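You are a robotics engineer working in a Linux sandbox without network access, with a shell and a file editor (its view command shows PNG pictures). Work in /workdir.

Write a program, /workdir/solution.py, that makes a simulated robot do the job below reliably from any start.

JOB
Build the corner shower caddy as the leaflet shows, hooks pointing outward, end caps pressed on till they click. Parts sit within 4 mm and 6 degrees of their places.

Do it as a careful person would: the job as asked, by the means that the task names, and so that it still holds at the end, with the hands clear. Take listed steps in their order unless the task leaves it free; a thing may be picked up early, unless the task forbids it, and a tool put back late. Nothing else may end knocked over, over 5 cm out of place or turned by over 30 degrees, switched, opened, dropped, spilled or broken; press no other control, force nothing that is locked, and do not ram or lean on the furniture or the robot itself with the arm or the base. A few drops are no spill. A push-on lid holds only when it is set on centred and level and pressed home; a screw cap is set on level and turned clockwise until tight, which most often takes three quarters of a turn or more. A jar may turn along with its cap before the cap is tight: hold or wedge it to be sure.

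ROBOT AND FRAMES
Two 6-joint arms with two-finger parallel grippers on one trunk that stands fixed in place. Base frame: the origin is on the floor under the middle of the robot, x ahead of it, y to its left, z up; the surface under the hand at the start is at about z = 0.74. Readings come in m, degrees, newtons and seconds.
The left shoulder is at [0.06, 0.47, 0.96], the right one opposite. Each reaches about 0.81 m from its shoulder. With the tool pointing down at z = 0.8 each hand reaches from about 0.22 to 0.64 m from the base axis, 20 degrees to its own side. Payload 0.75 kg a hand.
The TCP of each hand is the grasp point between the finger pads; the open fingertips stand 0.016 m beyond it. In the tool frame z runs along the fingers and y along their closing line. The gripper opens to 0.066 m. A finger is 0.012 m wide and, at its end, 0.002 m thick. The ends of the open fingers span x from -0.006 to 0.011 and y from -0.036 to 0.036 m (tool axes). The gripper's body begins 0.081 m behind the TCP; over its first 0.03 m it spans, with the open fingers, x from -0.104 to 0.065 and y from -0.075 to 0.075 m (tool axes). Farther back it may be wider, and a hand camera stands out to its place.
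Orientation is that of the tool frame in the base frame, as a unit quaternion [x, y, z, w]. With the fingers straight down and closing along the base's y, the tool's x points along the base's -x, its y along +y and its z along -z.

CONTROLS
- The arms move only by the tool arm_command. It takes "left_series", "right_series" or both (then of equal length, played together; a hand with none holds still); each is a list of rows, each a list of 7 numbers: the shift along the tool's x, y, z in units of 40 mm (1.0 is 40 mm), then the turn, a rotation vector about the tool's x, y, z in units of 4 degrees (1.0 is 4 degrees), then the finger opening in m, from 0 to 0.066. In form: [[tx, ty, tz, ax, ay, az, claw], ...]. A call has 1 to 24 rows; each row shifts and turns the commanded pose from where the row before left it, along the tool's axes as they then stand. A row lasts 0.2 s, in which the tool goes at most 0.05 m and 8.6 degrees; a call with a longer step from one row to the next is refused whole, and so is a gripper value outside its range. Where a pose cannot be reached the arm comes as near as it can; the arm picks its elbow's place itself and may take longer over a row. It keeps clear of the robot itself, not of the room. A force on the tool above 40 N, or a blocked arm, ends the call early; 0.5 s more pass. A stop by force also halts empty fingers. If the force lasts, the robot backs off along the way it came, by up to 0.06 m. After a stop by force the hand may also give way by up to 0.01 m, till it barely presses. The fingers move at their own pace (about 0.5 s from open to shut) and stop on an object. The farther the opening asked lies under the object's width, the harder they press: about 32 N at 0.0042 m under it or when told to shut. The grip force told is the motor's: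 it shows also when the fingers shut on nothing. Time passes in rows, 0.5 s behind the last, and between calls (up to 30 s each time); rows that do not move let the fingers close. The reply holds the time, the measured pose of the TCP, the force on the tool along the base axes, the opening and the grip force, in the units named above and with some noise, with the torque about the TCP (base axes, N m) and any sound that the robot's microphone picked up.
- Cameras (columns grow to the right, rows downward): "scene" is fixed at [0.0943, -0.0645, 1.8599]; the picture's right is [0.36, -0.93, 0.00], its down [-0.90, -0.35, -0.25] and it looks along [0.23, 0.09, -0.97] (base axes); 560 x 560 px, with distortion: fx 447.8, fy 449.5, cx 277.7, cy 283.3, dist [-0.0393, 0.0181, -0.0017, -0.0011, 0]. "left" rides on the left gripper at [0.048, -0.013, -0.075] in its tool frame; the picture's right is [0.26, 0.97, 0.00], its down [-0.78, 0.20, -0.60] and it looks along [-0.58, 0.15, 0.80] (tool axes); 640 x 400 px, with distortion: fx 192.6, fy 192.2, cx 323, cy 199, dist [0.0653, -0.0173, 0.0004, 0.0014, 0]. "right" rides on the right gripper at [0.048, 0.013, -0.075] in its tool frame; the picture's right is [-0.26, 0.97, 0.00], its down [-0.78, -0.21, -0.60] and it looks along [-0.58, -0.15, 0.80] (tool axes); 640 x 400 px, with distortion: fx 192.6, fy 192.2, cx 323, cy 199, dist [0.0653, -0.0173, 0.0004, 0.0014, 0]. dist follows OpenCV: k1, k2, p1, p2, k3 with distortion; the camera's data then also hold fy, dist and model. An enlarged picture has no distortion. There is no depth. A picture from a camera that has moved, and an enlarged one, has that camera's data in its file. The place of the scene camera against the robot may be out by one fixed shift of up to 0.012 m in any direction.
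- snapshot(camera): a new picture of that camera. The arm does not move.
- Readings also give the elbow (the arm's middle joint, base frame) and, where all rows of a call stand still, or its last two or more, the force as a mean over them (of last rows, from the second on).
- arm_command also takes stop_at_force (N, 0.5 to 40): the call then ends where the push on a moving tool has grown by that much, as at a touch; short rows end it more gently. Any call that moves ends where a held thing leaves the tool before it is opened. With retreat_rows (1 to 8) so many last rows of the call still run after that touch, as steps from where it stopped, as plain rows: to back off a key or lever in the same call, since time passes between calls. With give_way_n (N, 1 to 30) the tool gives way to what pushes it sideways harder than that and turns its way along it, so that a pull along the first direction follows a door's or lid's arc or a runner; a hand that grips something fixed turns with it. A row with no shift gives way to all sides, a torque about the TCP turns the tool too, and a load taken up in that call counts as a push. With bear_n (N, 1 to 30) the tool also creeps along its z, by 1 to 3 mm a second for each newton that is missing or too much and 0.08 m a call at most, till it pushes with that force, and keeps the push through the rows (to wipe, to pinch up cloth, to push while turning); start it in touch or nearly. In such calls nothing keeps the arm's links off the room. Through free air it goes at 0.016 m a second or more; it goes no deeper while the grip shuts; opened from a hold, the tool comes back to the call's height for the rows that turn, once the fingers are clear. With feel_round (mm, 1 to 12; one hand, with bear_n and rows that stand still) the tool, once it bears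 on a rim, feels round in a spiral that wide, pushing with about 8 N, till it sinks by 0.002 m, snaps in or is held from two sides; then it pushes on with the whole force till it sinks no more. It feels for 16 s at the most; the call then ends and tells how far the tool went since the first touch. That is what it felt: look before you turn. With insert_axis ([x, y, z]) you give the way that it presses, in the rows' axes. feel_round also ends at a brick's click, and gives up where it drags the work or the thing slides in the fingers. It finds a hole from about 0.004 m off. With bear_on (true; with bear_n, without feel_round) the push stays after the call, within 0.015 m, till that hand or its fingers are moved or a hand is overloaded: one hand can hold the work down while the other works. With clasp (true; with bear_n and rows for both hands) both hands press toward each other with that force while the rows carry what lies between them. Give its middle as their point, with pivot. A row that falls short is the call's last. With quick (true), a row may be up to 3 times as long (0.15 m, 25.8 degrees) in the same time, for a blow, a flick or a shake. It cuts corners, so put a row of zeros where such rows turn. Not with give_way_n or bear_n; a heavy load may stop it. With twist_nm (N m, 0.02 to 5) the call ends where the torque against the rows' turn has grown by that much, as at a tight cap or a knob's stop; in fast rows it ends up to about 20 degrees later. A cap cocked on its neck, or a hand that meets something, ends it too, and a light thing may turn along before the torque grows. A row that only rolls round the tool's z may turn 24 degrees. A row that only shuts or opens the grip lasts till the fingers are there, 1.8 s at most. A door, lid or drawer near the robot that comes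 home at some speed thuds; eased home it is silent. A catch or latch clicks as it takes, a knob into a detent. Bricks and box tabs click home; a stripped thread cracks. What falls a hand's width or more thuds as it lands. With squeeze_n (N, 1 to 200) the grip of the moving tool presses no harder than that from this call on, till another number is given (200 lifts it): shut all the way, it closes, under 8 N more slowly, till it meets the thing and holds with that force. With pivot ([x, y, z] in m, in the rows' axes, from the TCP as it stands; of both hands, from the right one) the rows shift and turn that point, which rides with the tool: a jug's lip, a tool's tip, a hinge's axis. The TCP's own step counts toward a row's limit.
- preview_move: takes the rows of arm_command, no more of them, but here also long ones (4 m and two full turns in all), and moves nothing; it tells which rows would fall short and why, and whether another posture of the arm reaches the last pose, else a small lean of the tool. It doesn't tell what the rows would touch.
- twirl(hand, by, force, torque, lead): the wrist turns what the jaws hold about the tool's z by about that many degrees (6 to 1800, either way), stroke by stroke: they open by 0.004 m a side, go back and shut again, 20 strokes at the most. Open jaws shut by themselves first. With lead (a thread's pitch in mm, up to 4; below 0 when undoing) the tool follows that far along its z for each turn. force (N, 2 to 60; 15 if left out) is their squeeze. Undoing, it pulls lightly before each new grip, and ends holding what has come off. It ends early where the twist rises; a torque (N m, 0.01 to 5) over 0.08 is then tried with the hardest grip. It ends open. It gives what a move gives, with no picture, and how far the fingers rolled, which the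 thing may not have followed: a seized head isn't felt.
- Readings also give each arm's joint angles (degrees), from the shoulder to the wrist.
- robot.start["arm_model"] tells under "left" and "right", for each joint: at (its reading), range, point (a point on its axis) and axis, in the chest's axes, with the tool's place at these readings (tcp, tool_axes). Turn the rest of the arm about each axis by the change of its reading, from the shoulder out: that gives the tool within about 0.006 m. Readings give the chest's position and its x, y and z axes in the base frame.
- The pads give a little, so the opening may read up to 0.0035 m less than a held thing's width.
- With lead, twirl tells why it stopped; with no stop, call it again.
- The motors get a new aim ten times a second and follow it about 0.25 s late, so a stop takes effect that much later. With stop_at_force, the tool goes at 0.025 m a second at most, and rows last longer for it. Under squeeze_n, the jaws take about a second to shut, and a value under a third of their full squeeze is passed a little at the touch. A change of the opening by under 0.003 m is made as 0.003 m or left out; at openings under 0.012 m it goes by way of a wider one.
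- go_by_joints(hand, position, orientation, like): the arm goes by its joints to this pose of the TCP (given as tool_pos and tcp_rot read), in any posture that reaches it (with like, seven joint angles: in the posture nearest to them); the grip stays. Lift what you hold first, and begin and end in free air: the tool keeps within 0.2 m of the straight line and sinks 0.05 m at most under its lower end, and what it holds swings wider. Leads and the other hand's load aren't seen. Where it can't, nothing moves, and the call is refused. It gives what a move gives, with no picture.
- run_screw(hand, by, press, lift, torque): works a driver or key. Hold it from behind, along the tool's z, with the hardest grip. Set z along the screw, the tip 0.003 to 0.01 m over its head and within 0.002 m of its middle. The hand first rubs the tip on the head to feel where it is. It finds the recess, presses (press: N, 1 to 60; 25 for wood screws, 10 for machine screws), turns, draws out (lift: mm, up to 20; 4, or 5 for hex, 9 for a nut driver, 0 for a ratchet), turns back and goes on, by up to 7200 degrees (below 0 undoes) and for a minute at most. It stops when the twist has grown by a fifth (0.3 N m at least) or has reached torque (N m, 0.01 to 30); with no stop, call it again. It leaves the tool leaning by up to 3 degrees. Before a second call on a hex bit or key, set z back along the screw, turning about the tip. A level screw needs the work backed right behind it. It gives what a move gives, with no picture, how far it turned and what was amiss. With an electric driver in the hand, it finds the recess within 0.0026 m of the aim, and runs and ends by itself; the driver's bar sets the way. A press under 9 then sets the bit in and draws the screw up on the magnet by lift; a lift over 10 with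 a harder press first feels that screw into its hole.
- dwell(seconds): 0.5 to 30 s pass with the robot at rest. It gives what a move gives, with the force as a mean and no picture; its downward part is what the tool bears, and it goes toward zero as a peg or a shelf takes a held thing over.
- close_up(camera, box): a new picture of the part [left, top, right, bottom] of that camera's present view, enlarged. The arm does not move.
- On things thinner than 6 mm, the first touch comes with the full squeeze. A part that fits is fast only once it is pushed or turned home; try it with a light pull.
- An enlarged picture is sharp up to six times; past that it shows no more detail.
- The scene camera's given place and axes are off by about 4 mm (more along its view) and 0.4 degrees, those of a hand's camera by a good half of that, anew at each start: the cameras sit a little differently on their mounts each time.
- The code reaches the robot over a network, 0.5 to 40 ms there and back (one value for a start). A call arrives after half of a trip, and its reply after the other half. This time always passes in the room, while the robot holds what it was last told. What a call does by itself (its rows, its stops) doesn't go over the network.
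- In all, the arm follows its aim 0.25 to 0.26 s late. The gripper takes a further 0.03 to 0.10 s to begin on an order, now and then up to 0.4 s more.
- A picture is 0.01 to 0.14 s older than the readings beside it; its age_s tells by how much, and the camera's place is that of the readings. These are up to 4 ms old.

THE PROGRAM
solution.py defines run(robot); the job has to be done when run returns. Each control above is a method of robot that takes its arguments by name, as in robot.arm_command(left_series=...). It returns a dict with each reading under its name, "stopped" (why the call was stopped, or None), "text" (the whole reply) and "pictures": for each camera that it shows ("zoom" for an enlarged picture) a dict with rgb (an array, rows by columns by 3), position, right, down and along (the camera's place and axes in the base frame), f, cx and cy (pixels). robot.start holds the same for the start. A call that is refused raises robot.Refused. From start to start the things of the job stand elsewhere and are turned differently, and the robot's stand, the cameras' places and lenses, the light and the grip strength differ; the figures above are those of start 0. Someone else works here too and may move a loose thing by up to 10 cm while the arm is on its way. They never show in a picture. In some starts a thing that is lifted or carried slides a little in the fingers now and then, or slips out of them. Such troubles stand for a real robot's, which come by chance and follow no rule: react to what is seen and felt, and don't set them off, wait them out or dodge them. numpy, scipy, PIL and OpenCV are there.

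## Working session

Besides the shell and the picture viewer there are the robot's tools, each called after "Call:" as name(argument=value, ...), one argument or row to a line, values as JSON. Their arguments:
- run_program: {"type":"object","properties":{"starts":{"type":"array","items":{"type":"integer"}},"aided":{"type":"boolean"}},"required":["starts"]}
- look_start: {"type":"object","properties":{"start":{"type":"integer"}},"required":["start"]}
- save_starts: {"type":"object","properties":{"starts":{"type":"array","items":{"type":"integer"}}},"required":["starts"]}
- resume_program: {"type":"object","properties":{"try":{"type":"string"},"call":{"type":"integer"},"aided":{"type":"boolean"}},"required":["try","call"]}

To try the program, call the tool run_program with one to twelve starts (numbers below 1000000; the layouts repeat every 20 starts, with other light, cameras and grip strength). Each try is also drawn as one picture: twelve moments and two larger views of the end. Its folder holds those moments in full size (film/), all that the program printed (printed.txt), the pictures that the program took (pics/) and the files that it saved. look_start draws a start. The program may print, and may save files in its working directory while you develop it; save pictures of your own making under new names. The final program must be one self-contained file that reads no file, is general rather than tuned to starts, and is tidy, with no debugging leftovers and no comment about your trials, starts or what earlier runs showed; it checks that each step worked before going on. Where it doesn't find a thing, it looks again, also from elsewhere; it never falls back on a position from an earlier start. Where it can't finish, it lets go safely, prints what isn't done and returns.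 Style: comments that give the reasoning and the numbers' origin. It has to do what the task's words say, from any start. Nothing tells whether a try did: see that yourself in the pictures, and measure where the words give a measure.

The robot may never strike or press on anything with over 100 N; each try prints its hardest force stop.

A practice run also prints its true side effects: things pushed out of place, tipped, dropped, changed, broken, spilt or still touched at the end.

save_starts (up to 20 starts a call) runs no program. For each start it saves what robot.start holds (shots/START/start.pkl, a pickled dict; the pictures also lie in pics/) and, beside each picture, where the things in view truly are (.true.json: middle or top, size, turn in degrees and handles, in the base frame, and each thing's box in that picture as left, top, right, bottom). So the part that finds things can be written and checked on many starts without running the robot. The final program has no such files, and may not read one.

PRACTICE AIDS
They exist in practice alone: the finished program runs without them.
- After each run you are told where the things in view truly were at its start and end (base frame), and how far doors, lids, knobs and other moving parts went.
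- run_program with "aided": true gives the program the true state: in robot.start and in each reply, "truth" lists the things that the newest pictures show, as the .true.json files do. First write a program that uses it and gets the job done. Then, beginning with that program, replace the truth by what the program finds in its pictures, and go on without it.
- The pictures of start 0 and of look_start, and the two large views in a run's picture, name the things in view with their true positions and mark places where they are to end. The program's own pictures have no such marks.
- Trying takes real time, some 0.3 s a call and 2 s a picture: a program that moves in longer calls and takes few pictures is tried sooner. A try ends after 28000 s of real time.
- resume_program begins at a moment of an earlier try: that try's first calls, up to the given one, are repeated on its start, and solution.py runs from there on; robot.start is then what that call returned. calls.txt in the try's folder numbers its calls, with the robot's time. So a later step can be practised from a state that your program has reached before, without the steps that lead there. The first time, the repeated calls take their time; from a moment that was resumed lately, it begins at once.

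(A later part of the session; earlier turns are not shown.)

View /tmp/m.png

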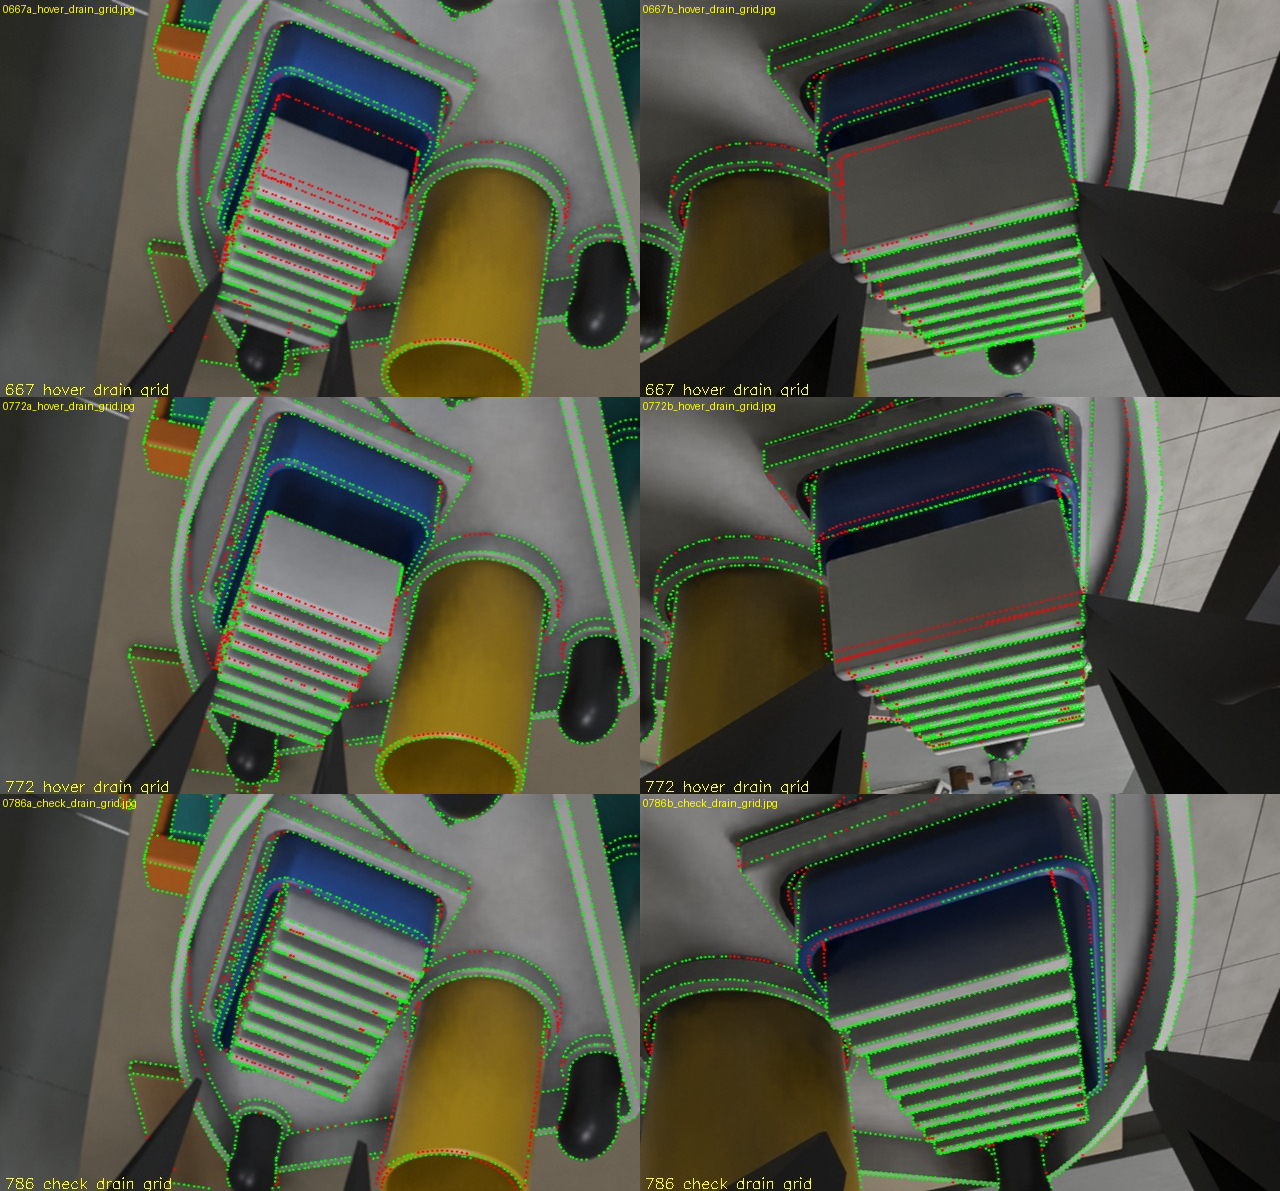

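```bash
cd /workdir && sed -n 150,354p dev/s3_vision.py; cat dev/tgrid.py
```

```text
    expected across each. The other bodies only hide them or form their background."""

    def __init__(self, view, wanted, others=(), spacing=5.0, probe=1.2):
        to_camera = inv(view.T)
        found = [(np.zeros(0, int), np.zeros((0, 3)), np.zeros((0, 3)), np.zeros((0, 2)), np.zeros((0, 2), int))]
        for index, body in enumerate(wanted):
            T = to_camera @ body.T
            eye = inv(T)[:3, 3]
            for number, solid in enumerate(body.solids):
                front = solid.normals @ eye - solid.offsets > 1e-9
                one, two = front[solid.edge_faces.T]
                chosen = np.flatnonzero(((one != two) | (solid.crease & one))[solid.point_edge])
                points = apply(T, solid.points[chosen])
                keep = (points[:, 2] > NEAREST) & view.inside(view.pixels(points))
                if not keep.any():
                    continue
                chosen, points = chosen[keep], points[keep]
                along = view.pixels(points + solid.steps[chosen] @ T[:3, :3].T) - view.pixels(points)
                keep = np.diff(np.floor(np.cumsum(length(along)) / spacing + 0.5), prepend=0) > 0
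                found.append((np.full(keep.sum(), index), solid.points[chosen[keep]], points[keep], along[keep],
                              np.c_[np.full(keep.sum(), number), chosen[keep]]))
        owner, local, points, along, source = map(np.concatenate, zip(*found))
        pixels, normal = view.pixels(points), unit(along[:, ::-1] * [1, -1])
        reach = np.maximum(probe, 0.5 * MM * view.f / points[:, 2:]) * normal
        everything = [*wanted, *(body for body in others if body not in wanted)]
        depth, tones, certain = cast(view, everything, np.r_[pixels, pixels + reach, pixels - reach])
        n = len(pixels)
        step = tones[n:2 * n] - tones[2 * n:]
        # Where two solids merge without a step or a gap there is no line to see.
        gap = np.abs(np.minimum(depth[n:2 * n], 9) - np.minimum(depth[2 * n:], 9)) > 4 * MM
        keep = (depth[:n] > points[:, 2] - 1.2 * MM) & (gap | (length(step) > 0.03))
        self.view, self.wanted = view, list(wanted)
        self.owner, self.local, self.points, self.source = owner[keep], local[keep], points[keep], source[keep]
        self.pixels, self.normal = pixels[keep], normal[keep]
        # A shadow can turn a step in brightness round, so where the hue changes too, that is what counts.
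        # Black has no hue to go by.
        bright = np.minimum(tones[n:2 * n, 0], tones[2 * n:, 0])[keep] > tone(BLACK)[0] + 0.05
        step, certain = step[keep], (certain[n:2 * n] & certain[2 * n:])[keep]
        coloured = certain & bright & (length(step[:, 1:]) > 0.22)
        self.emphasis = np.where(coloured[:, None], [0.25, 1, 1], 1).astype(np.float32)
        self.step, self.signed = unit(step * self.emphasis), certain & (length(step) > 0.2)

    @property
    def scale(self):
        """Pixels to the millimetre."""
        return MM * self.view.f / np.median(self.points[:, 2])

    def strength(self, gradient, grain):
        """0 to 1: how much tone gradients (points by trials by 3) look like the expected edges."""
        gradient = gradient * self.emphasis[:, None]
        size = length(gradient) + 1e-9
        agree = np.einsum("ptc,pc->pt", gradient, self.step) / size
        trust = np.where(self.signed[:, None], np.clip(0.35 + 0.75 * agree, 0.06, 1), 0.6)
        return trust * size ** 2 / (size ** 2 + grain ** 2)

    def measure(self, reach):
        """Look this many pixels to both sides of each point and keep the four best edges."""
        stride = max(1.0, reach / 12)
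        soft, _, _, grain = self.view.slopes(0.8 if stride < 1.5 else 1.5)
        half = int(np.ceil(reach / stride)) + 2
        offsets = np.arange(-half, half + 1) * stride
        where = self.pixels[:, None] + offsets[:, None] * self.normal[:, None]
        sideways = self.normal[:, None, ::-1] * [1.5, -1.5]
        profile = sum(cv2.remap(soft, (where + k * sideways).astype(np.float32), None, cv2.INTER_LINEAR,
                                borderMode=cv2.BORDER_REPLICATE) for k in (-1, 0, 1)) / 3
        tones = tone(profile)
        strength = self.strength((tones[:, 2:] - tones[:, :-2]) / (2 * stride), 0.75 * grain)
        # Peaks are placed on the plain grey levels; logarithms would pull them to the dark side.
        rise = length(profile[:, 2:] - profile[:, :-2])
        before, at, after = rise[:, :-2], rise[:, 1:-1], rise[:, 2:]
        strength = strength[:, 1:-1] * ((at >= before) & (at > after))
        place = offsets[2:-2] + stride * 0.5 * (after - before) / np.maximum(2 * at - before - after, 1e-6)
        best = np.argsort(-strength, 1)[:, :4]
        self.weights = np.take_along_axis(strength, best, 1)
        self.places = np.clip(np.take_along_axis(place, best, 1), -2 * reach, 2 * reach)

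    def motion(self, estimate):
        """How each point moves in the picture with each unknown: points by 2 by unknowns."""
        x, y, z = self.points.T
        camera, one = self.view.T, np.ones(len(z))
        pull = np.stack([np.c_[one, 0 * one, -x / z], np.c_[0 * one, one, -y / z]], 1) @ camera[:3, :3].T
        pull *= self.view.f / z[:, None, None]
        J = np.zeros((len(z), 2, len(estimate.state)))
        for body in estimate.bodies:
            sign = np.array([int(seen.rides_on(body)) for seen in self.wanted]) - self.view.camera.rides_on(body)
            some = np.flatnonzero(sign[self.owner])
            if len(some):
                T = body.T
                force = (pull[some] * sign[self.owner[some], None, None]) @ T[:3, :3]
                lever = apply(inv(T) @ camera, self.points[some])[:, None]
                J[some, :, body.slot] = np.concatenate([force @ body.offset[:3, :3].T,
                                                        np.cross(lever, force)], -1) @ body.basis
        return J

    def score(self, where, blur):
        """Summed edge strength for each of many trial places of the points (points by trials by 2)."""
        _, gx, gy, grain = self.view.slopes(blur)
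        gradient = sum(cv2.remap(g, where.astype(np.float32), None, cv2.INTER_NEAREST) * n[:, None, None]
                       for g, n in zip((gx, gy), self.normal.T.astype(np.float32))) * self.emphasis[:, None]
        # An edge of the wrong sense counts against a trial, so that clutter scores nothing on the whole.
        power = np.einsum("ptc,ptc->pt", gradient, gradient) + 1e-12
        agree = np.einsum("ptc,pc->pt", gradient, self.step.astype(np.float32)) / np.sqrt(power)
        return np.sum(np.where(self.signed[:, None], agree * agree * agree, 0.25) * power / (power + 6 * grain ** 2), 0)

    def support(self):
        """For each wanted body: how many of its points lie on an edge, and how many it has."""
        if not len(self.points):
            return np.zeros((2, len(self.wanted)))
        self.measure(5)
        near = np.abs(self.places) < 1.2 + 0.25 * MM * self.view.f / self.points[:, 2:]
        worth = np.where(self.signed, 1.0, 0.4)
        found = np.any(near & (self.weights > 0.25), 1)
        return np.array([np.bincount(self.owner, w, len(self.wanted)) for w in (worth * found, worth)])


class Estimate:
    """One Kalman filter for the unknowns of all bodies. A sight is (view, wanted bodies, other bodies)."""

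    def __init__(self):
        self.bodies, self.state, self.cov = [], np.zeros(0), np.zeros((0, 0))
        self.random = np.random.default_rng(0)

    def enrol(self, body, unknowns):
        self.bodies.append(body)
        self.state, self.cov = np.pad(self.state, (0, unknowns)), np.pad(self.cov, (0, unknowns))
        return slice(len(self.state) - unknowns, len(self.state))

    def save(self):
        return self.state.copy(), self.cov.copy(), [(body.parent, body.anchor) for body in self.bodies]

    def restore(self, saved):
        self.state, self.cov = saved[0].copy(), saved[1].copy()
        for body, (parent, anchor) in zip(self.bodies, saved[2]):
            body.parent, body.anchor = parent, anchor

    def pin(self, sight, within):
        """Take it that the bodies show within so many millimetres of where the view now has them.
        Whatever error the hand may have, they then share it."""
        lines = Lines(*sight, spacing=8.0)
        if len(lines.points):
            J = lines.motion(self).mean(0) / lines.scale
            gain = self.cov @ J.T
            self.cov -= gain @ np.linalg.solve(J @ gain + within ** 2 * np.eye(2), gain.T)

    def search(self, sights, boldness, farthest):
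        """Of many random states that the doubt allows, the one that puts most points on edges.
        They move the lines by up to about the farthest distance (mm). This brings a fit into reach."""
        lines = [Lines(*sight, spacing=8.0, probe=2.5) for sight in sights]
        lines = [line for line in lines if len(line.points)]
        if not lines:
            return self.state
        values, axes = np.linalg.eigh(self.cov)
        root = axes * np.sqrt(np.maximum(values, 0))
        motions = [line.motion(self) @ root for line in lines]
        # Only the few ways of moving that show most in the pictures are worth trying.
        together = np.concatenate(motions).reshape(-1, len(values))
        effects, ways = (part[..., -6:] for part in np.linalg.eigh(2 * together.T @ together / len(together)))
        effects = np.sqrt(np.maximum(effects, 1e-6))[:, None]
        best, stray = np.zeros((6, 1)), min(boldness * effects.max(), farthest * lines[0].scale)
        for trials in (1500, 600, 300, 300):
            draws = np.repeat(best, trials // best.shape[1], 1)
            draws[:, 1:] += np.minimum(stray / effects, boldness * 0.7) * self.random.standard_normal((6, trials - 1))
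            blur = 1.5 if stray < 6 else 2.5 if stray < 18 else 4.5
            scores = -0.1 * np.sum(draws ** 2, 0)
            for line, motion in zip(lines, motions):
                scores += line.score(line.pixels[:, None] + (motion @ ways @ draws).transpose(0, 2, 1), blur)
            best, stray = draws[:, np.argsort(-scores)[:6]], stray / (3 if stray > 12 else 2)
        return self.state + root @ ways @ best[:, 0]

    def fit(self, sights, reaches, guess=None):
        """Update the estimate so that the edges match, beginning at a guess of the state if there is one.
        Each round looks less far (mm) round the edges."""
        start, update = self.state, None
        self.state = start if guess is None else guess
        for reach in reaches:
            lines = [line for line in (Lines(*sight) for sight in sights) if len(line.points)]
            if not lines:
                break
            spans = [max(3.0, reach * line.scale) for line in lines]
            for line, span in zip(lines, spans):
                line.measure(span)
            spans = np.repeat(spans, [len(line.points) for line in lines])
            places = np.concatenate([line.places for line in lines])
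            weights = np.concatenate([line.weights for line in lines])
            # The shapes are good to about 0.15 mm, which counts in enlarged pictures.
            slack = np.concatenate([0.15 * MM * line.view.f / line.points[:, 2] for line in lines])
            J = np.concatenate([np.einsum("pc,pcu->pu", line.normal, line.motion(self)) for line in lines])
            seen = np.flatnonzero(J.any(0))
            J, prior = J[:, seen], np.linalg.inv(self.cov[np.ix_(seen, seen)])
            step = (self.state - start)[seen]
            places = places + (J @ step)[:, None]
            for narrowing in np.geomspace(2, 6, 12):
                # Each point is drawn to the edges near it, the nearer and the more alike the harder.
                variance = (np.maximum(spans / narrowing, 0.6) ** 2 + slack ** 2)[:, None]
                share = weights * np.exp(-0.5 * (places - (J @ step)[:, None]) ** 2 / variance)
                share /= share.sum(1, keepdims=True) + 0.15
                # Neighbouring points err alike, so about six of them count as one.
                share /= 6 * variance
                H = prior + J.T @ (J * share.sum(1, keepdims=True))
                step = np.linalg.solve(H, J.T @ np.sum(share * places, 1))
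            gain = self.cov[:, seen] @ prior
            self.state = start + gain @ step
            update = gain @ (self.cov[np.ix_(seen, seen)] - np.linalg.inv(H)) @ gain.T
        if update is not None:
            self.cov -= (update + update.T) / 2
import sys,glob,re;sys.path.insert(0,'/workdir/dev')
import harness,numpy as np
m=harness.load()
for run in sorted(glob.glob('/workdir/runs/'+sys.argv[1]+'*')):
    L=open(run+'/log.txt').read().split('\n')
    snaps=sorted(glob.glob(run+'/v/*_step.pkl')+glob.glob(run+'/v/*_mishap.pkl'))
    for i,l in enumerate(L):
        g=re.match(r' *(\d+) .*CHECK (drain grid|soap pan|soap|brush pot) \[',l)
        if not g: continue
        n=int(g[1]);f=[s for s in snaps if int(s.split('/')[-1][:4])>=n][0]
        last=[x for x in L[:i] if ' lower ' in x][-1]
        b,F=m.dev.unsnap(f,None)
        out=[(p.things[0].name,((p.things[0].T-p.T)[:3,3]*1e3).round(1)) for p in F.places[-4:] if p.on.thing and np.linalg.norm((p.things[0].T-p.T)[:3,3])<.02]
        print(run[-7:],n,g[2],last[13:48],out)
```

```bash
cd /workdir && for s in 57 86; do echo == $s; awk '/FIT drain grid/{f=1} /FIT soap$/{f=0} f' runs/039_start$s/log.txt | grep -v "travel\|review\|match" | cut -c1-170 | head -32; done
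```

```text
== 57
680 1099 FIT drain grid
680 1101  choose drain grid 9.14 ('right', (array([-24.,   0.,  25.]), 30, 46))
683 1108   look pick drain grid [0.86] rest [0.]
683 1108   truth drain grid [-4.02 -0.39  0.39] yaw 0.53 tilt 0.23 0
687 1112   at grasp [-0.93 -0.09 -0.86]
688 1113   width 45.0 46 [ 0.    0.11 -1.18] 32.5
694 1143   look hover drain grid [0.67 0.96] rest [0.89 0.69]
694 1143   truth drain grid [-1.8  -0.34  1.69] yaw -0.01 tilt 1.62 2
694 1143   hover [ 8.07 14.33  1.7   0.6 ] grip [-1.87  0.04 -1.73 -0.05  0.22 -0.72] width 45.0
701 1172   look hover drain grid [0.73 0.96] rest [0.88 0.73]
701 1172   truth drain grid [-2.1  -0.34  1.15] yaw 0.31 tilt 0.24 0
701 1173   hover [0.75 1.32 0.18 0.02] grip [-1.95  0.07 -1.57  0.04  0.17 -0.65] width 45.0
702 1178     lower 16 [ 0.45  0.6  16.04] [1.6, 1.1, 3.0]
703 1179     lower 13 [ 0.59  1.07 13.  ] [0.9, -0.2, 2.6]
704 1180     lower 7.5 [0.63 0.5  8.11] [1.1, -0.9, 2.4]
705 1181     lower 3.39 [0.18 1.5  4.01] [2.0, 1.6, 3.8]
710 1193   look check drain grid [0.93 0.96] rest [0.89 0.8 ]
710 1193   truth drain grid [-1.39 -0.13  0.99] yaw -0.53 tilt 0.12 0
710 1193   CHECK drain grid [2.88 0.4  0.12 0.07]
710 1193 MISHAP the drain grid does not sit right
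712 1197 REVIEW
716 1202   look check base [0.61 0.72] rest [0.88 0.86]
716 1202   truth base [-2.05 -1.09  0.29] yaw -0.19 tilt 0.13 0
716 1202 FIT drain grid
716 1204  choose drain grid 11.22 ('left', (array([-24.,   0.,  25.]), 30, 46))
719 1210   look pick drain grid [0.9] rest [0.81]
719 1210   truth drain grid [-1.67  0.41  0.93] yaw -0.5 tilt 0.09 0
726 1217   at grasp [-1.31 -0.6   1.67]
727 1222   width 45.0 46 [-1.85 -1.09  0.85] 32.9
731 1238   look hover drain grid [0.75 0.9 ] rest [0.75 0.81]
731 1238   truth drain grid [-0.89 -0.05  1.5 ] yaw -0.54 tilt 0.43 1
731 1238   hover [ 4.05 22.08  0.36  0.91] grip [-0.27 -0.12  0.1  -0.71  0.3  -0.85] width 45.0
== 86
689 1083 FIT drain grid
689 1084  choose drain grid 9.16 ('right', (array([-24.,   0.,  25.]), 30, 46))
691 1089   look pick drain grid [0.93] rest [0.]
691 1089   truth drain grid [3.44 1.03 0.59] yaw 0.03 tilt 0.07 0
694 1092   at grasp [ 0.21 -1.28  2.74]
695 1093   width 44.7 46 [ 0.21 -1.18  2.64] 32.6
701 1118   look hover drain grid [0.8  0.97] rest [0.88 0.7 ]
701 1118   truth drain grid [2.52 0.19 0.74] yaw 0.67 tilt 1.45 1
701 1118   hover [ 8.52 17.77  1.56  0.05] grip [ 0.28  0.17  1.81  0.04  0.25 -0.44] width 44.7
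709 1146   look hover drain grid [0.93 0.98] rest [0.87 0.74]
709 1146   truth drain grid [2.17 0.4  0.87] yaw -0.36 tilt 0.19 0
709 1146   hover [0.3  1.19 0.17 0.05] grip [ 0.27  0.24  1.89  0.12  0.22 -0.38] width 44.7
710 1151     lower 16 [ 0.14 -0.87 16.04] [0.9, 1.1, 3.7]
711 1152     lower 13 [-0.25  0.64 13.12] [1.8, 0.6, 4.5]
712 1153     lower 7.5 [0.12 0.95 8.21] [2.4, 1.1, 3.7]
713 1153     lower 2.0 [-1.27  1.61  2.59] [0.7, 1.6, 3.6]
714 1154     lower 1.5 [-1.58  1.96  2.22] [2.1, 1.5, 3.9]
719 1178   look check drain grid [0.97 0.98] rest [0.87 0.78]
719 1178   truth drain grid [2.81 0.93 0.49] yaw -0.26 tilt 0.13 0
719 1178   CHECK drain grid [3.11 0.44 0.09 0.05]
719 1178 MISHAP the drain grid does not sit right
721 1182 REVIEW
725 1188   look check base [0.68 0.74] rest [0.88 0.84]
725 1188   truth base [2.31 0.63 0.21] yaw -0.47 tilt 0.03 0
725 1189 FIT drain grid
725 1189  choose drain grid 10.81 ('right', (array([-24.,   0.,  25.]), 30, 46))
728 1196   look pick drain grid [0.97] rest [0.83]
728 1196   truth drain grid [2.72 0.89 0.78] yaw -0.33 tilt 0.18 0
732 1200   at grasp [0.01 0.26 0.75]
733 1204   width 44.7 46 [-0.    0.39  0.75] 33.2
737 1219   look hover drain grid [0.87 0.97] rest [0.88 0.72]
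737 1219   truth drain grid [2.11 0.82 1.03] yaw 0.5 tilt 0.19 0
```

```bash
cd /workdir && export OMP_NUM_THREADS=1; timeout 500 python3 dev/tgrid.py 039 | cut -c1-230 | sed 's/array//g'
```

```text
start57 650 soap pan lower -2 [0.13 0.1  0.02] [2.7, 4.5 [('soap pan', ([-0. , -0.1, -0.5]))]
start57 680 brush pot lower -2 [-0.68  0.73 -0.49] [6.3,  [('soap pan', ([ 0.1,  0.2, -0.6])), ('brush pot', ([-1. , -0.1, -0.7]))]
start57 710 drain grid lower 3.39 [0.18 1.5  4.01] [2.0, 1 [('soap pan', ([-0.6,  0.4, -0.2])), ('brush pot', ([-0.9, -0.2, -0.6])), ('drain grid', ([1.4, 2.5, 0.4]))]
start57 747 drain grid lower 1.5 [-0.16 -0.04  2.17] [0.8, [('soap pan', ([-0.9,  0.3, -0.1])), ('brush pot', ([-0.8, -0. , -0.6])), ('drain grid', ([1.1, 0.1, 0.3]))]
start57 776 soap lower 0.5 [-0.15 -0.35  0.38] [2.2, [('soap pan', ([-0.8,  0.3, -0.2])), ('brush pot', ([-0.9,  0. , -0.5])), ('drain grid', ([1.2, 0.1, 0.4])), ('soap', ([ 0.2, -0.3,  0.3]))]
start58 617 soap pan lower -2 [ 0.34  0.76 -0.79] [8.8,  [('soap pan', ([ 0.1,  0.3, -0.6]))]
start58 642 brush pot lower -2 [ 0.32  0.92 -0.04] [0.9,  [('soap pan', ([ 0.2,  0.7, -0.5])), ('brush pot', ([-0.4, -0.1, -0.6]))]
start58 786 drain grid lower 1.5 [-0.17 -0.2   1.27] [2.3, [('soap pan', ([ 0.7,  0.5, -0.2])), ('brush pot', ([-0.4,  0. , -0.5])), ('drain grid', ([1.9, 3.4, 0.6]))]
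start58 817 drain grid lower 1.5 [-0.19 -0.48  2.14] [1.4, [('soap pan', ([ 0.4,  0.5, -0.1])), ('brush pot', ([ 0.4,  0.6, -0.3])), ('drain grid', ([-0.4,  0.2,  0.3]))]
start58 840 soap lower 0.77 [0.17 0.61 0.31] [3.8, 4 [('soap pan', ([ 0.5,  0.6, -0.1])), ('brush pot', ([ 0.7,  1. , -0.4])), ('drain grid', ([-0.4,  0.1,  0.4])), ('soap', ([0.3, 0.5, 0.1]))]
start59 638 soap pan lower -2 [ 0.11  1.03 -0.45] [6.2,  [('soap pan', ([-0.4,  0.7, -0.5]))]
start59 670 brush pot lower -2 [ 0.92  0.44 -0.44] [2.6,  [('soap pan', ([-0.2,  0.9, -0.5])), ('brush pot', ([ 0.9, -0. , -0.7]))]
start59 698 drain grid lower 1.85 [ 0.41 -0.44  3.47] [2.3 [('soap pan', ([-0.3,  0.9, -0.3])), ('brush pot', ([ 0.9, -0. , -0.6])), ('drain grid', ([ 0.3, -1.9,  0.4]))]
start59 723 soap lower 0.5 [0.97 0.04 0.92] [-0.3, 0 [('soap pan', ([-0.3,  0.9, -0.2])), ('brush pot', ([ 0.8,  0. , -0.5])), ('drain grid', ([ 0.3, -1.8,  0.4])), ('soap', ([ 1.2,  0.1, -0. ]))]
start80 633 soap pan lower -2 [-0.26  1.11 -0.11] [1.5,  [('soap pan', ([-0.9,  1.1, -0.2]))]
start80 659 brush pot lower -2 [-0.07  2.7  -0.54] [-2.8, [('soap pan', ([-0.8,  1. , -0.3])), ('brush pot', ([-0.8,  0.6, -0.6]))]
start80 687 drain grid lower 3.78 [ 1.85 -0.1   4.61] [2.0 [('soap pan', ([-1. ,  0.9, -0.2])), ('brush pot', ([-0.8,  0.6, -0.5])), ('drain grid', ([ 0.2, -0.9,  0.3]))]
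start80 728 soap lower 0.5 [0.13 0.85 0.25] [2.6, 0. [('soap pan', ([-0.9,  0.9, -0.2])), ('brush pot', ([-0.8,  0.8, -0.5])), ('drain grid', ([ 0.2, -0.8,  0.5])), ('soap', ([0.6, 1.6, 0.1]))]
start81 634 soap pan lower -2 [ 0.05 -0.06 -0.62] [1.3,  [('soap pan', ([-0.6, -0.1, -0.1]))]
start81 660 brush pot lower -2 [ 0.64  0.77 -0.65] [10.3, [('soap pan', ([-0.5, -0.3, -0.4])), ('brush pot', ([ 0.6,  1.2, -0.6]))]
start81 685 drain grid lower 3.7 [-0.97 -0.44  3.72] [1.0, [('soap pan', ([ 0.2, -0.5, -0.1])), ('brush pot', ([ 0.6,  1.2, -0.6])), ('drain grid', ([-0.9, -1.2,  0.3]))]
start81 713 soap lower 0.5 [0.56 1.45 0.14] [2.9, 3. [('soap pan', ([ 0.5, -0.5, -0.1])), ('brush pot', ([ 0.6,  1.2, -0.5])), ('drain grid', ([-1.1, -1.3,  0.3])), ('soap', ([0.2, 2.3, 0. ]))]
start82 610 soap pan lower -2 [ 0.14  1.16 -0.35] [4.5,  [('soap pan', ([-0.1,  0.7, -0.2]))]
start82 636 brush pot lower -2 [ 0.07  1.77 -0.19] [1.9,  [('soap pan', ([ 0.1,  0.9, -0.4])), ('brush pot', ([-0.2,  1.1, -0.6]))]
start82 662 drain grid lower 1.68 [-0.21 -0.44  1.28] [1.8 [('soap pan', ([ 0. ,  0.7, -0.2])), ('brush pot', ([-0.1,  1.2, -0.5])), ('drain grid', ([ 0.1, -0.2,  0.4]))]
start82 685 soap lower 0.99 [ 0.   -0.06  0.94] [-2. [('soap pan', ([ 0. ,  0.6, -0.2])), ('brush pot', ([-0.1,  1.3, -0.5])), ('drain grid', ([ 0.1, -0.1,  0.4])), ('soap', ([0.3, 0.2, 0.2]))]
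start86 657 soap pan lower -2 [ 0.26  0.1  -0.7 ] [5.6,  [('soap pan', ([ 0.4,  0.9, -0.3]))]
start86 689 brush pot lower -2 [ 0.31  0.62 -0.09] [1.3,  [('soap pan', ([ 0.3,  0.8, -0.4])), ('brush pot', ([ 0.3,  1. , -0.7]))]
start86 719 drain grid lower 1.5 [-1.58  1.96  2.22] [2.1, [('soap pan', ([-0.7,  0.8, -0.3])), ('brush pot', ([ 0.4,  1.1, -0.5])), ('drain grid', ([-1.9,  2.4,  0.4]))]
start86 751 drain grid lower 1.5 [-0.92  0.41  0.59] [2.4, [('soap pan', ([-1. ,  0.9, -0.2])), ('brush pot', ([ 0.5,  1.1, -0.4])), ('drain grid', ([-1.5,  1.2,  0.4]))]
start86 779 soap lower 0.5 [ 0.16 -0.76  0.18] [-2.8 [('soap pan', ([-1. ,  0.9, -0.1])), ('brush pot', ([ 0.4,  1.3, -0.5])), ('drain grid', ([-1.5,  1.2,  0.5])), ('soap', ([-0.5, -0.4, -0.1]))]
start87 571 soap pan lower -2 [ 0.51  0.22 -0.29] [1.4,  [('soap pan', ([ 0.5, -0.4, -0.6]))]
start87 596 brush pot lower -2 [ 0.24  0.45 -0.67] [2.0,  [('soap pan', ([ 0.6, -0.1, -0.5])), ('brush pot', ([-0.2,  0. , -0.7]))]
start87 623 drain grid lower 2.23 [0.69 0.11 2.53] [1.2, 0 [('soap pan', ([ 0.4,  0.1, -0.3])), ('brush pot', ([-0.3,  0. , -0.6])), ('drain grid', ([ 0.4, -0.2,  0.3]))]
start87 646 soap lower 0.5 [ 0.66 -0.64  0.56] [-1.2 [('soap pan', ([ 0.4,  0.1, -0.2])), ('brush pot', ([-0.3,  0.1, -0.5])), ('drain grid', ([ 0.4, -0.2,  0.4])), ('soap', ([1.1, 0. , 0. ]))]
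```

```bash
cd /workdir && export OMP_NUM_THREADS=1; cat > dev/tend.py <<'EOF'
import sys,glob,re;sys.path.insert(0,'/workdir/dev')
import harness,numpy as np
np.set_printoptions(suppress=True,linewidth=200)
for run in sorted(glob.glob('/workdir/runs/'+sys.argv[1]+'*')):
    C=harness.calls(run)
    L=open(run+'/log.txt').read().split('\n')
    ns=[int(l.split()[0]) for l in L if 'CHECK drain grid' in l]
    D={c[0]:c[3] for c in C}
    for n in ns:
        tr={t['name']:t for k in (n-1,n) for t in D[k].get('truth',[])}
        if n==ns[0] and run.endswith('57'): print(list(tr), tr[[k for k in tr if 'grid' in k][0]])
        def c(k): 
            x=[v for kk,v in tr.items() if k in kk]
            return np.array(x[0]['centre'])*1e3 if x else np.full(3,np.nan)
        print(run[-7:],n,'grid-pan',(c('grid')-c('soap pan')).round(1),'pan-shelf',(c('soap pan')-c('soap shelf')).round(1),'pot-shelf',(c('pot')-c('soap shelf')).round(1))
EOF
timeout 500 python3 dev/tend.py 039
```

```text
['caddy base', 'hook shelf', 'soap shelf', 'long leg', 'short leg', 'flannel hook', 'drip pan', 'soap pan', 'drain grid', 'rose soap', 'brush pot'] {'name': 'drain grid', 'centre': [0.361, -0.035, 0.949], 'size': [0.07, 0.046, 0.025], 'yaw': 88.0, 'tilt': 0, 'foot_top_z': [0.936, 0.961]}
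start57 710 grid-pan [1. 2. 7.] pan-shelf [-42.   2.   4.] pot-shelf [19. -1. 29.]
start57 747 grid-pan [ 1. -1.  7.] pan-shelf [-43.   2.   4.] pot-shelf [19. -1. 29.]
start58 786 grid-pan [2. 3. 7.] pan-shelf [-41.   1.   4.] pot-shelf [21.  1. 29.]
start58 817 grid-pan [-1.  0.  7.] pan-shelf [-41.   1.   4.] pot-shelf [21.  1. 29.]
start59 698 grid-pan [ 0. -2.  7.] pan-shelf [-41.   2.   4.] pot-shelf [22. -1. 29.]
start80 687 grid-pan [0. 0. 7.] pan-shelf [-42.   1.   4.] pot-shelf [20.  0. 29.]
start81 685 grid-pan [-1. -2.  7.] pan-shelf [-41.   0.   4.] pot-shelf [21.  0. 29.]
start82 662 grid-pan [0. 0. 7.] pan-shelf [-41.   1.   4.] pot-shelf [21.  0. 29.]
start86 719 grid-pan [-2.  2.  7.] pan-shelf [-42.   2.   4.] pot-shelf [21.  1. 29.]
start86 751 grid-pan [-2.  1.  7.] pan-shelf [-42.   2.   4.] pot-shelf [21.  1. 29.]
start87 623 grid-pan [0. 0. 7.] pan-shelf [-40.   1.   4.] pot-shelf [21.  0. 29.]
```

```bash
cd /workdir && cat dev/s4_arm.py
```

```text
# ---------------------------------------------------------------------------
# The arms. Joints, in degrees: waist, shoulder, elbow, forearm roll, wrist, tool roll
# ---------------------------------------------------------------------------

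# Link lengths from robot.start["arm_model"]. The elbow sits a little ahead of the upper arm.
LINKS = [np.eye(4), np.eye(4), shift(59.55, 0, 300), shift(z=300), np.eye(4), shift(z=199.7)]
AXES = "zyyzyz"
UPPER_ARM, FOREARM, HAND_LENGTH, CRANK = 0.30585, 0.3, 0.1997, 11.227
# The joints' ranges, kept off the straight elbow and the straight wrist, and the narrower ones to plan in.
ENDS = np.array([[-170, -100, 19, -172, 5, -172], [170, 69, 175, 172, 123, 172]])
LOWEST, HIGHEST = np.array([-120, -60, 30, -150, 18, -160]), np.array([120, 66, 165, 150, 118, 160])
# Friction leaves each joint this far short of its aim, and it gives like a spring (N m / rad).
# Both come from the readings while a joint is swept to and fro, or pressed against the table.
LAG = np.array([0.2, 0.85, 0.22, 0.22, 0.2, 0.3])
STIFFNESS = np.array([50.0, 250.0, 340.0, 12.0, 110.0, 6.0])
# How far the true hand may be from the read one, as pictures from many postures show. Lasting:
# each joint's zero, the shoulder's place and the tool's seat. Passing: what changes with posture.
LASTING = np.r_[np.array([0.7, 0.2, 0.2, 2, 1.5, 2.5]) * DEG, np.array([4.5, 2.5, 1]) * MM, spread(0.5, 0.5, 0.4, 0.2)]
PASSING = spread(1, 1, 0.2, 0.2)
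WIDE_OPEN, EMPTY = 66.0, 0.8  # mm; a tray's wall, the thinnest thing held, reads about 2


class Mishap(Exception):
    """A step went wrong in a way that another go may mend."""


class Arm:
    def __init__(self, robot, side, estimate):
        self.robot, self.side = robot, side
        self.shoulder = np.array([0.06, 0.47 if side == "left" else -0.47, 0.96])
        self.hand = Body(estimate, HAND, unknowns=len(LASTING) + len(PASSING))
        self.hand.loosen(np.r_[LASTING, PASSING])
        self.fingers = Body(estimate, parent=self.hand, unknowns=0)
        self.camera, self.grip = Body(estimate), Body(estimate)
        self.q, self.width, self.held, self.hold, self.snaps = np.zeros(6), None, None, None, 0
        self.read(robot.start)
        picture = robot.start["pictures"][side]
        axes = Rotation.from_matrix(np.transpose([picture[axis] for axis in ("right", "down", "along")]))
        self.camera.put(self.hand, pose(picture["position"], axes.as_matrix()), np.zeros(6))
        self.grip.put(self.hand, self.hand.T @ PINCH, np.zeros(6))
        # The robot is sent aim = wish + trim + lag, the lag on the side to which each joint last went.
        self.sent, self.wish, self.trim, self.heading = self.hand.anchor, self.q, np.zeros(6), np.zeros(6)
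        self.opening = WIDE_OPEN

    def halted(self, why):
        """After a stop, or a row that fell short, the robot aims at where it has got to."""
        self.sent, self.wish, self.trim, self.heading = self.hand.anchor, self.q, np.zeros(6), np.zeros(6)
        return Mishap(f"the {self.side} arm {why}")

    def frames(self, q):
        frames = [pose(self.shoulder)]
        for link, axis, angle in zip(LINKS, AXES, q):
            frames.append(frames[-1] @ link @ turn(axis, angle))
        return frames[1:]

    def jacobian(self, q):
        """Shift and turn of the tool, in its own axes, for a radian of each joint."""
        frames = self.frames(q)
        joints = [inv(frames[-1]) @ frame for frame in frames]
        axes = np.array([joint[:3, "xyz".index(axis)] for joint, axis in zip(joints, AXES)])
        return np.c_[np.cross([joint[:3, 3] for joint in joints], axes), axes].T

    def solve(self, T):
        """Joint angles, elbow up, at which the tool reads T. Out of reach the elbow comes out nearly straight."""
        wrist = T[:3, 3] - HAND_LENGTH * T[:3, 2] - self.shoulder
        span = np.clip(length(wrist), 0.02, UPPER_ARM + FOREARM - 2.5 * MM)
        waist = np.arctan2(wrist[1], wrist[0]) / DEG
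        lean = (np.arctan2(length(wrist[:2]), wrist[2])
                - np.arccos((UPPER_ARM ** 2 + span ** 2 - FOREARM ** 2) / (2 * UPPER_ARM * span))) / DEG
        bend = np.arccos((span ** 2 - UPPER_ARM ** 2 - FOREARM ** 2) / (2 * UPPER_ARM * FOREARM)) / DEG
        R = turn("y", -lean - bend) @ turn("z", -waist) @ T
        hand = np.arctan2([R[1, 2], length(R[:2, 2]), R[2, 1]], [R[0, 2], R[2, 2], -R[2, 0]]) / DEG
        return np.r_[waist, lean - CRANK, bend + CRANK, hand]

    def error_basis(self, q):
        shoulder = np.r_[self.frames(q)[-1][:3, :3].T, np.zeros((3, 3))]
        return np.c_[self.jacobian(q), shoulder, np.eye(6), np.eye(6)]

    def joints_for(self, T):
        """Joint angles at which the tool truly is at T."""
        q = self.solve(T @ inv(self.hand.offset))
        for _ in range(2):
            q = self.solve(T @ inv(from_vector(self.error_basis(q) @ self.hand.estimate.state[self.hand.slot])))
        return q

    def clearance(self, q, opening=WIDE_OPEN):
        """The gap (mm) between the hand and the robot's stand or the room. The stand is a beam with a round
        foot for each arm, as large as preview_move has them. Beyond the ends of the table may be a wall."""
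        x, y, z = apply(self.frames(q)[-1], np.r_[HAND_CLOUD, finger_cloud(opening)[::4]]).T
        feet = np.hypot(x - self.shoulder[0], np.abs(y) - abs(self.shoulder[1])) - 0.107
        return np.min([np.maximum(x - 0.174, z - 0.829), np.maximum(feet, z - 0.888), 0.71 - np.abs(y)]) / MM

    def ease(self, T):
        """Degrees left to the nearest joint limit at T; below zero it cannot be taken."""
        q = self.joints_for(T)
        return min((q - LOWEST).min(), (HIGHEST - q).min())

    def bearing(self, point):
        """The direction from the shoulder to a point, in degrees."""
        return np.arctan2(point[1] - self.shoulder[1], point[0] - self.shoulder[0]) / DEG

    def tool_for(self, T):
        """Where the tool has to be for what it holds to be at T."""
        return T @ inv(self.held.T) @ self.hand.T

    @property
    def load_point(self):
        """The origin of what is held, in the tool's axes."""
        return (inv(self.hand.T) @ self.held.T)[:3, 3]

    def read(self, reply):
        self.hand.anchor = pose(reply[self.side + "_tool_pos"],
                                Rotation.from_quat(reply[self.side + "_tcp_rot"]).as_matrix())
        q = self.solve(self.hand.anchor)
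        # What was learnt about the passing errors wears off as the joints travel.
        keep = np.exp(-0.02 - length(q - self.q) / 60)
        self.hand.fade(np.r_[np.ones(len(LASTING)), np.full(len(PASSING), keep)], np.r_[LASTING, PASSING])
        self.q, self.hand.basis = q, self.error_basis(q)
        width = reply[self.side + "_grip_width"] / MM
        if width != self.width:
            self.width, self.fingers.solids = width, finger_solids(width)
        self.snaps += "snap" in reply["text"]
        self.reply = reply

    def follow(self, path, opening=None):
        """Go through these joint angles, one row for each."""
        self.opening = self.opening if opening is None else float(np.clip(opening, 0, WIDE_OPEN))
        rows = []
        for q in path:
            self.heading = np.clip(self.heading + (q - self.wish) / 0.1, -1, 1)
            self.wish = q
            aim = self.frames(np.clip(q + self.trim + LAG * self.heading, *ENDS))[-1]
            step = to_vector(inv(self.sent) @ aim)
            pieces = 1 + int(max(length(step[:3]) / 0.048, length(step[3:]) / (8.3 * DEG)))
            for left in range(pieces, 0, -1):
                step = to_vector(inv(self.sent) @ aim) / left
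                self.sent = self.sent @ from_vector(step)
                rows.append([*(step[:3] / 0.04).tolist(), *(step[3:] / (4 * DEG)).tolist(), self.opening * MM])
        for first in range(0, len(rows), 24):
            try:
                self.read(self.robot.arm_command(**{self.side + "_series": rows[first:first + 24]}))
            except self.robot.Refused as refusal:
                raise self.halted(f"was refused a move: {refusal}") from refusal
            if self.reply["stopped"]:
                raise self.halted(self.reply["stopped"])
            if "out of reach" in self.reply["text"]:
                raise self.halted("fell short")
            if self.held and self.width < EMPTY:
                raise Mishap(f"the {self.held.name} has left the fingers")

    def set_fingers(self, opening):
        self.follow([self.wish] * 2, opening)

    def line(self, start, end, spacing):
        """Joint angles every so many mm along the tool's straight way. A joint that comes to its end stays there."""
        shares = np.linspace(0, 1, 2 + int(length(end[:3, 3] - start[:3, 3]) / MM / spacing))
        path = np.array([self.joints_for(between(start, end, share)) for share in shares])
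        return np.clip(np.unwrap(path * DEG, axis=0) / DEG, *ENDS)

    def go(self, stops, pace, opening=None):
        """Move through these joint angles, pace (mm) in a row, and ease off at both ends."""
        stops = np.array([self.wish, *stops])
        tools = [self.frames(q)[-1] for q in stops]
        legs = [max(length(a[:3, 3] - b[:3, 3]) / MM, 5 * np.abs(p - q).max(), 1e-3)
                for a, b, p, q in zip(tools, tools[1:], stops, stops[1:])]
        marks = np.r_[0, np.cumsum(legs)]
        rows = int(np.ceil(marks[-1] / pace + min(1.5, marks[-1] / pace / 2)))
        speed = np.minimum(np.minimum(np.arange(1, rows + 1), np.arange(rows, 0, -1)), 2.5)
        along = np.cumsum(speed) / speed.sum() * marks[-1]
        self.follow(np.transpose([np.interp(along, marks, angles) for angles in stops.T]), opening)

    def miss(self, T, point):
        """How far (mm) a point given in the tool's axes is from where the tool at T would have it."""
        return (apply(self.hand.T, point) - apply(T, point)) / MM

    def settle(self, T, point, within=0.8, fresh=True):
        """Bring a point of the tool to its place. Friction stops the joints at much the same spot
        each time they come the same way, so come down a few times and trim the aim by the mean miss."""
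        q, inward = self.joints_for(T), -np.sign(self.shoulder[1])
        rise = self.joints_for(lifted(T, 14)) - q
        back = np.where(np.abs(rise) > 0.7, rise, 0.7 * np.array([inward, -1, -1, inward, 1, inward]))
        for gain in (1.0 if fresh else 0.4, 0.6, 0.4, 0.3, 0.3, 0.3):
            self.follow([q + share * back for share in (0.5, 1, 0.6, 0.3, 0.1, 0)])
            self.trim += gain * np.clip(q - self.q, -3, 3)
            miss = self.miss(T, point)
            if gain < 1 and length(miss[:2]) < within and abs(miss[2]) < 1.5:
                break
        # Joints that need not move for the way down rest best in the middle of their friction.
        self.heading[[0, 3, 5]] *= np.abs(rise[[0, 3, 5]]) > 0.3

    def slide(self, T, pace=8.0):
        """Move straight to T."""
        self.go(self.line(self.frames(self.wish)[-1] @ self.hand.offset, T, 15)[1:], pace)

    def relax(self):
        """Stop pushing: wish for the place where the arm is."""
        self.follow([(self.wish + self.q) / 2, self.q])
```

```bash
cd /workdir && export OMP_NUM_THREADS=1; cat > dev/treach.py <<'EOF'
import sys,glob,re,numpy as np
R={}
for run in sorted(sum([glob.glob('/workdir/runs/'+p+'*') for p in sys.argv[1:]],[])):
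    try: L=open(run+'/log.txt').read().split('\n')
    except: continue
    last=None
    for l in L:
        g=re.search(r' lower (\S+) \[([^]]*)\]',l)
        if g: last=(float(g[1]),np.array(g[2].split(),float))
        g=re.search(r'CHECK ([a-z ]+) \[([^]]*)\]',l)
        if g and last is not None:
            R.setdefault(g[1],[]).append((last[1][2],last[0],run[-11:],np.array(g[2].split(),float)));last=None
        if 'FIT' in l: last=None
for k,v in R.items():
    v.sort(key=lambda x:-x[0]);z=np.array([x[0] for x in v])
    print(k,len(v),'pcts',np.percentile(z,[5,50,90,98]).round(2),[(x[0],x[2],x[3].tolist()) for x in v[:5]])
    c=np.array([x[3] for x in v]);print('    check pcts',np.percentile(c,[50,90,98],axis=0).round(2).tolist())
EOF
python3 dev/treach.py 03
```

```text
base 40 pcts [-0.75  0.22  1.38  2.05] [(np.float64(2.45), '039_start80', [2.68, 0.06, 0.06, 0.72]), (np.float64(1.94), '037_start49', [3.84, 0.04, 0.07, 2.08]), (np.float64(1.91), '032_start34', [0.61, 0.02, 0.05, 0.31]), (np.float64(1.59), '035_start46', [118.84, 0.14, 0.03, 3.18]), (np.float64(1.36), '039_start59', [4.25, 0.02, 0.06, 1.4])]
    check pcts [[2.67, 0.05, 0.05, 1.44], [119.56, 0.13, 0.08, 3.82], [125.39, 0.16, 0.1, 6.0]]
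drip pan 38 pcts [-0.35  0.33  0.95  2.95] [(np.float64(3.32), '037_start48', [0.55, 0.37, 1.47, 0.33]), (np.float64(2.82), '039_start59', [1.64, 0.16, 2.05, 0.68]), (np.float64(1.93), '37_start103', [0.65, 0.3, 1.35, 0.14]), (np.float64(1.08), '038_start51', [1.65, 0.17, 1.95, 0.05]), (np.float64(0.89), '037_start50', [0.88, 0.45, 0.27, 0.32])]
    check pcts [[0.86, 0.36, 0.94, 0.14], [1.47, 0.6, 1.78, 0.45], [1.64, 0.93, 2.14, 0.59]]
long leg 117 pcts [0.07 0.35 0.72 1.95] [(np.float64(3.34), '035_start44', [0.72, 2.74, 1.89, 0.0]), (np.float64(2.48), '37_start103', [0.57, 0.21, 0.06, 0.0]), (np.float64(2.19), '035_start45', [0.52, 0.3, 0.14, 0.0]), (np.float64(1.43), '035_start44', [1.23, 0.78, 0.04, 0.0]), (np.float64(1.34), '037_start51', [0.66, 0.37, 0.16, 0.0])]
    check pcts [[0.37, 0.22, 0.09, 0.0], [0.64, 0.37, 0.17, 0.0], [1.11, 0.68, 0.2, 0.0]]
hook shelf 40 pcts [0.29 0.6  1.15 1.33] [(np.float64(1.43), '035_start44', [0.99, 0.55, 0.12, 0.05]), (np.float64(1.3), '035_start44', [0.44, 0.76, 0.09, 0.15]), (np.float64(1.25), '038_start55', [0.28, 0.35, 0.06, 0.18]), (np.float64(1.19), '038_start53', [0.25, 0.42, 0.06, 0.28]), (np.float64(1.15), '38_start104', [0.97, 0.54, 0.06, 0.23])]
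    check pcts [[0.44, 0.38, 0.06, 0.13], [0.91, 0.53, 0.1, 0.26], [1.46, 0.6, 0.28, 0.59]]
short leg 108 pcts [0.22 0.57 0.81 1.11] [(np.float64(2.53), '032_start35', [0.54, 0.51, 0.14, 0.0]), (np.float64(1.45), '039_start58', [0.56, 0.56, 0.02, 0.0]), (np.float64(1.11), '035_start44', [0.24, 0.35, 0.14, 0.0]), (np.float64(1.09), '039_start58', [0.73, 0.56, 0.14, 0.0]), (np.float64(0.98), '032_start35', [0.39, 0.43, 0.31, 0.0])]
    check pcts [[0.56, 0.34, 0.14, 0.0], [1.08, 0.47, 0.25, 0.0], [1.33, 0.56, 0.32, 0.0]]
soap shelf 36 pcts [0.15 0.84 1.19 1.3 ] [(np.float64(1.45), '37_start104', [0.71, 0.78, 0.08, 0.01]), (np.float64(1.24), '032_start31', [0.42, 0.99, 0.15, 0.2]), (np.float64(1.24), '039_start80', [0.41, 1.11, 0.04, 0.06]), (np.float64(1.22), '035_start44', [0.47, 1.17, 0.11, 0.18]), (np.float64(1.17), '039_start86', [0.25, 0.95, 0.03, 0.32])]
    check pcts [[0.43, 0.82, 0.08, 0.07], [0.72, 1.06, 0.16, 0.23], [0.95, 1.14, 0.22, 0.31]]
end cap 108 pcts [1.32 1.64 1.97 2.41] [(np.float64(2.65), '039_start58', [0.25, 0.46, 0.54, 0.0]), (np.float64(2.49), '035_start44', [0.24, 0.46, 0.44, 0.0]), (np.float64(2.43), '38_start104', [0.3, 0.47, 0.46, 0.0]), (np.float64(2.3), '037_start47', [0.05, 0.38, 0.48, 0.0]), (np.float64(2.19), '38_start104', [0.45, 0.7, 0.28, 0.0])]
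    check pcts [[0.34, 0.43, 0.38, 0.0], [0.7, 0.55, 0.53, 0.0], [0.88, 0.7, 0.69, 0.0]]
soap pan 35 pcts [-0.73 -0.3   0.01  0.93] [(np.float64(1.13), '37_start103', [0.54, 0.54, 0.29, 0.18]), (np.float64(0.83), '032_start35', [1.0, 0.6, 0.42, 0.15]), (np.float64(0.16), '037_start47', [0.26, 0.55, 0.35, 0.21]), (np.float64(0.02), '039_start57', [0.08, 0.49, 0.25, 0.72]), (np.float64(-0.01), '038_start53', [1.27, 0.05, 0.22, 0.33])]
    check pcts [[0.77, 0.38, 0.28, 0.19], [1.33, 0.6, 0.43, 0.56], [1.47, 0.66, 0.47, 0.74]]
brush pot 34 pcts [-0.7  -0.37 -0.09  0.04] [(np.float64(0.11), '035_start44', [0.99, 0.69, 0.26, 0.0]), (np.float64(0.01), '037_start51', [0.59, 0.66, 0.22, 0.0]), (np.float64(-0.04), '039_start58', [0.37, 0.63, 0.35, 0.0]), (np.float64(-0.09), '039_start86', [1.07, 0.66, 0.31, 0.0]), (np.float64(-0.1), '032_start37', [1.35, 0.6, 0.21, 0.0])]
    check pcts [[1.03, 0.66, 0.24, 0.0], [1.33, 0.76, 0.3, 0.0], [1.38, 0.8, 0.34, 0.0]]
drain grid 39 pcts [0.51 2.14 4.05 4.53] [(np.float64(4.61), '039_start80', [0.92, 0.35, 0.09, 0.03]), (np.float64(4.5), '37_start104', [1.65, 17.12, 9.04, 1.86]), (np.float64(4.43), '37_start104', [4.32, 9.0, 15.28, 1.05]), (np.float64(4.2), '38_start104', [1.05, 0.05, 0.06, 0.14]), (np.float64(4.01), '039_start57', [2.88, 0.4, 0.12, 0.07])]
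    check pcts [[1.49, 0.08, 0.13, 0.4], [3.56, 5.41, 0.8, 1.48], [4.58, 24.79, 14.76, 2.3]]
soap 31 pcts [0.17 0.72 1.13 2.24] [(np.float64(2.97), '038_start50', [0.77, 0.83, 0.53, 0.42]), (np.float64(1.75), '038_start55', [1.77, 0.56, 0.24, 0.4]), (np.float64(1.68), '037_start47', [0.39, 0.87, 0.46, 0.29]), (np.float64(1.13), '038_start51', [0.48, 0.79, 0.6, 0.09]), (np.float64(1.12), '035_start42', [0.52, 0.86, 0.47, 0.17])]
    check pcts [[0.9, 0.65, 0.33, 0.24], [1.75, 0.87, 0.55, 0.63], [2.08, 0.91, 0.6, 1.02]]
```

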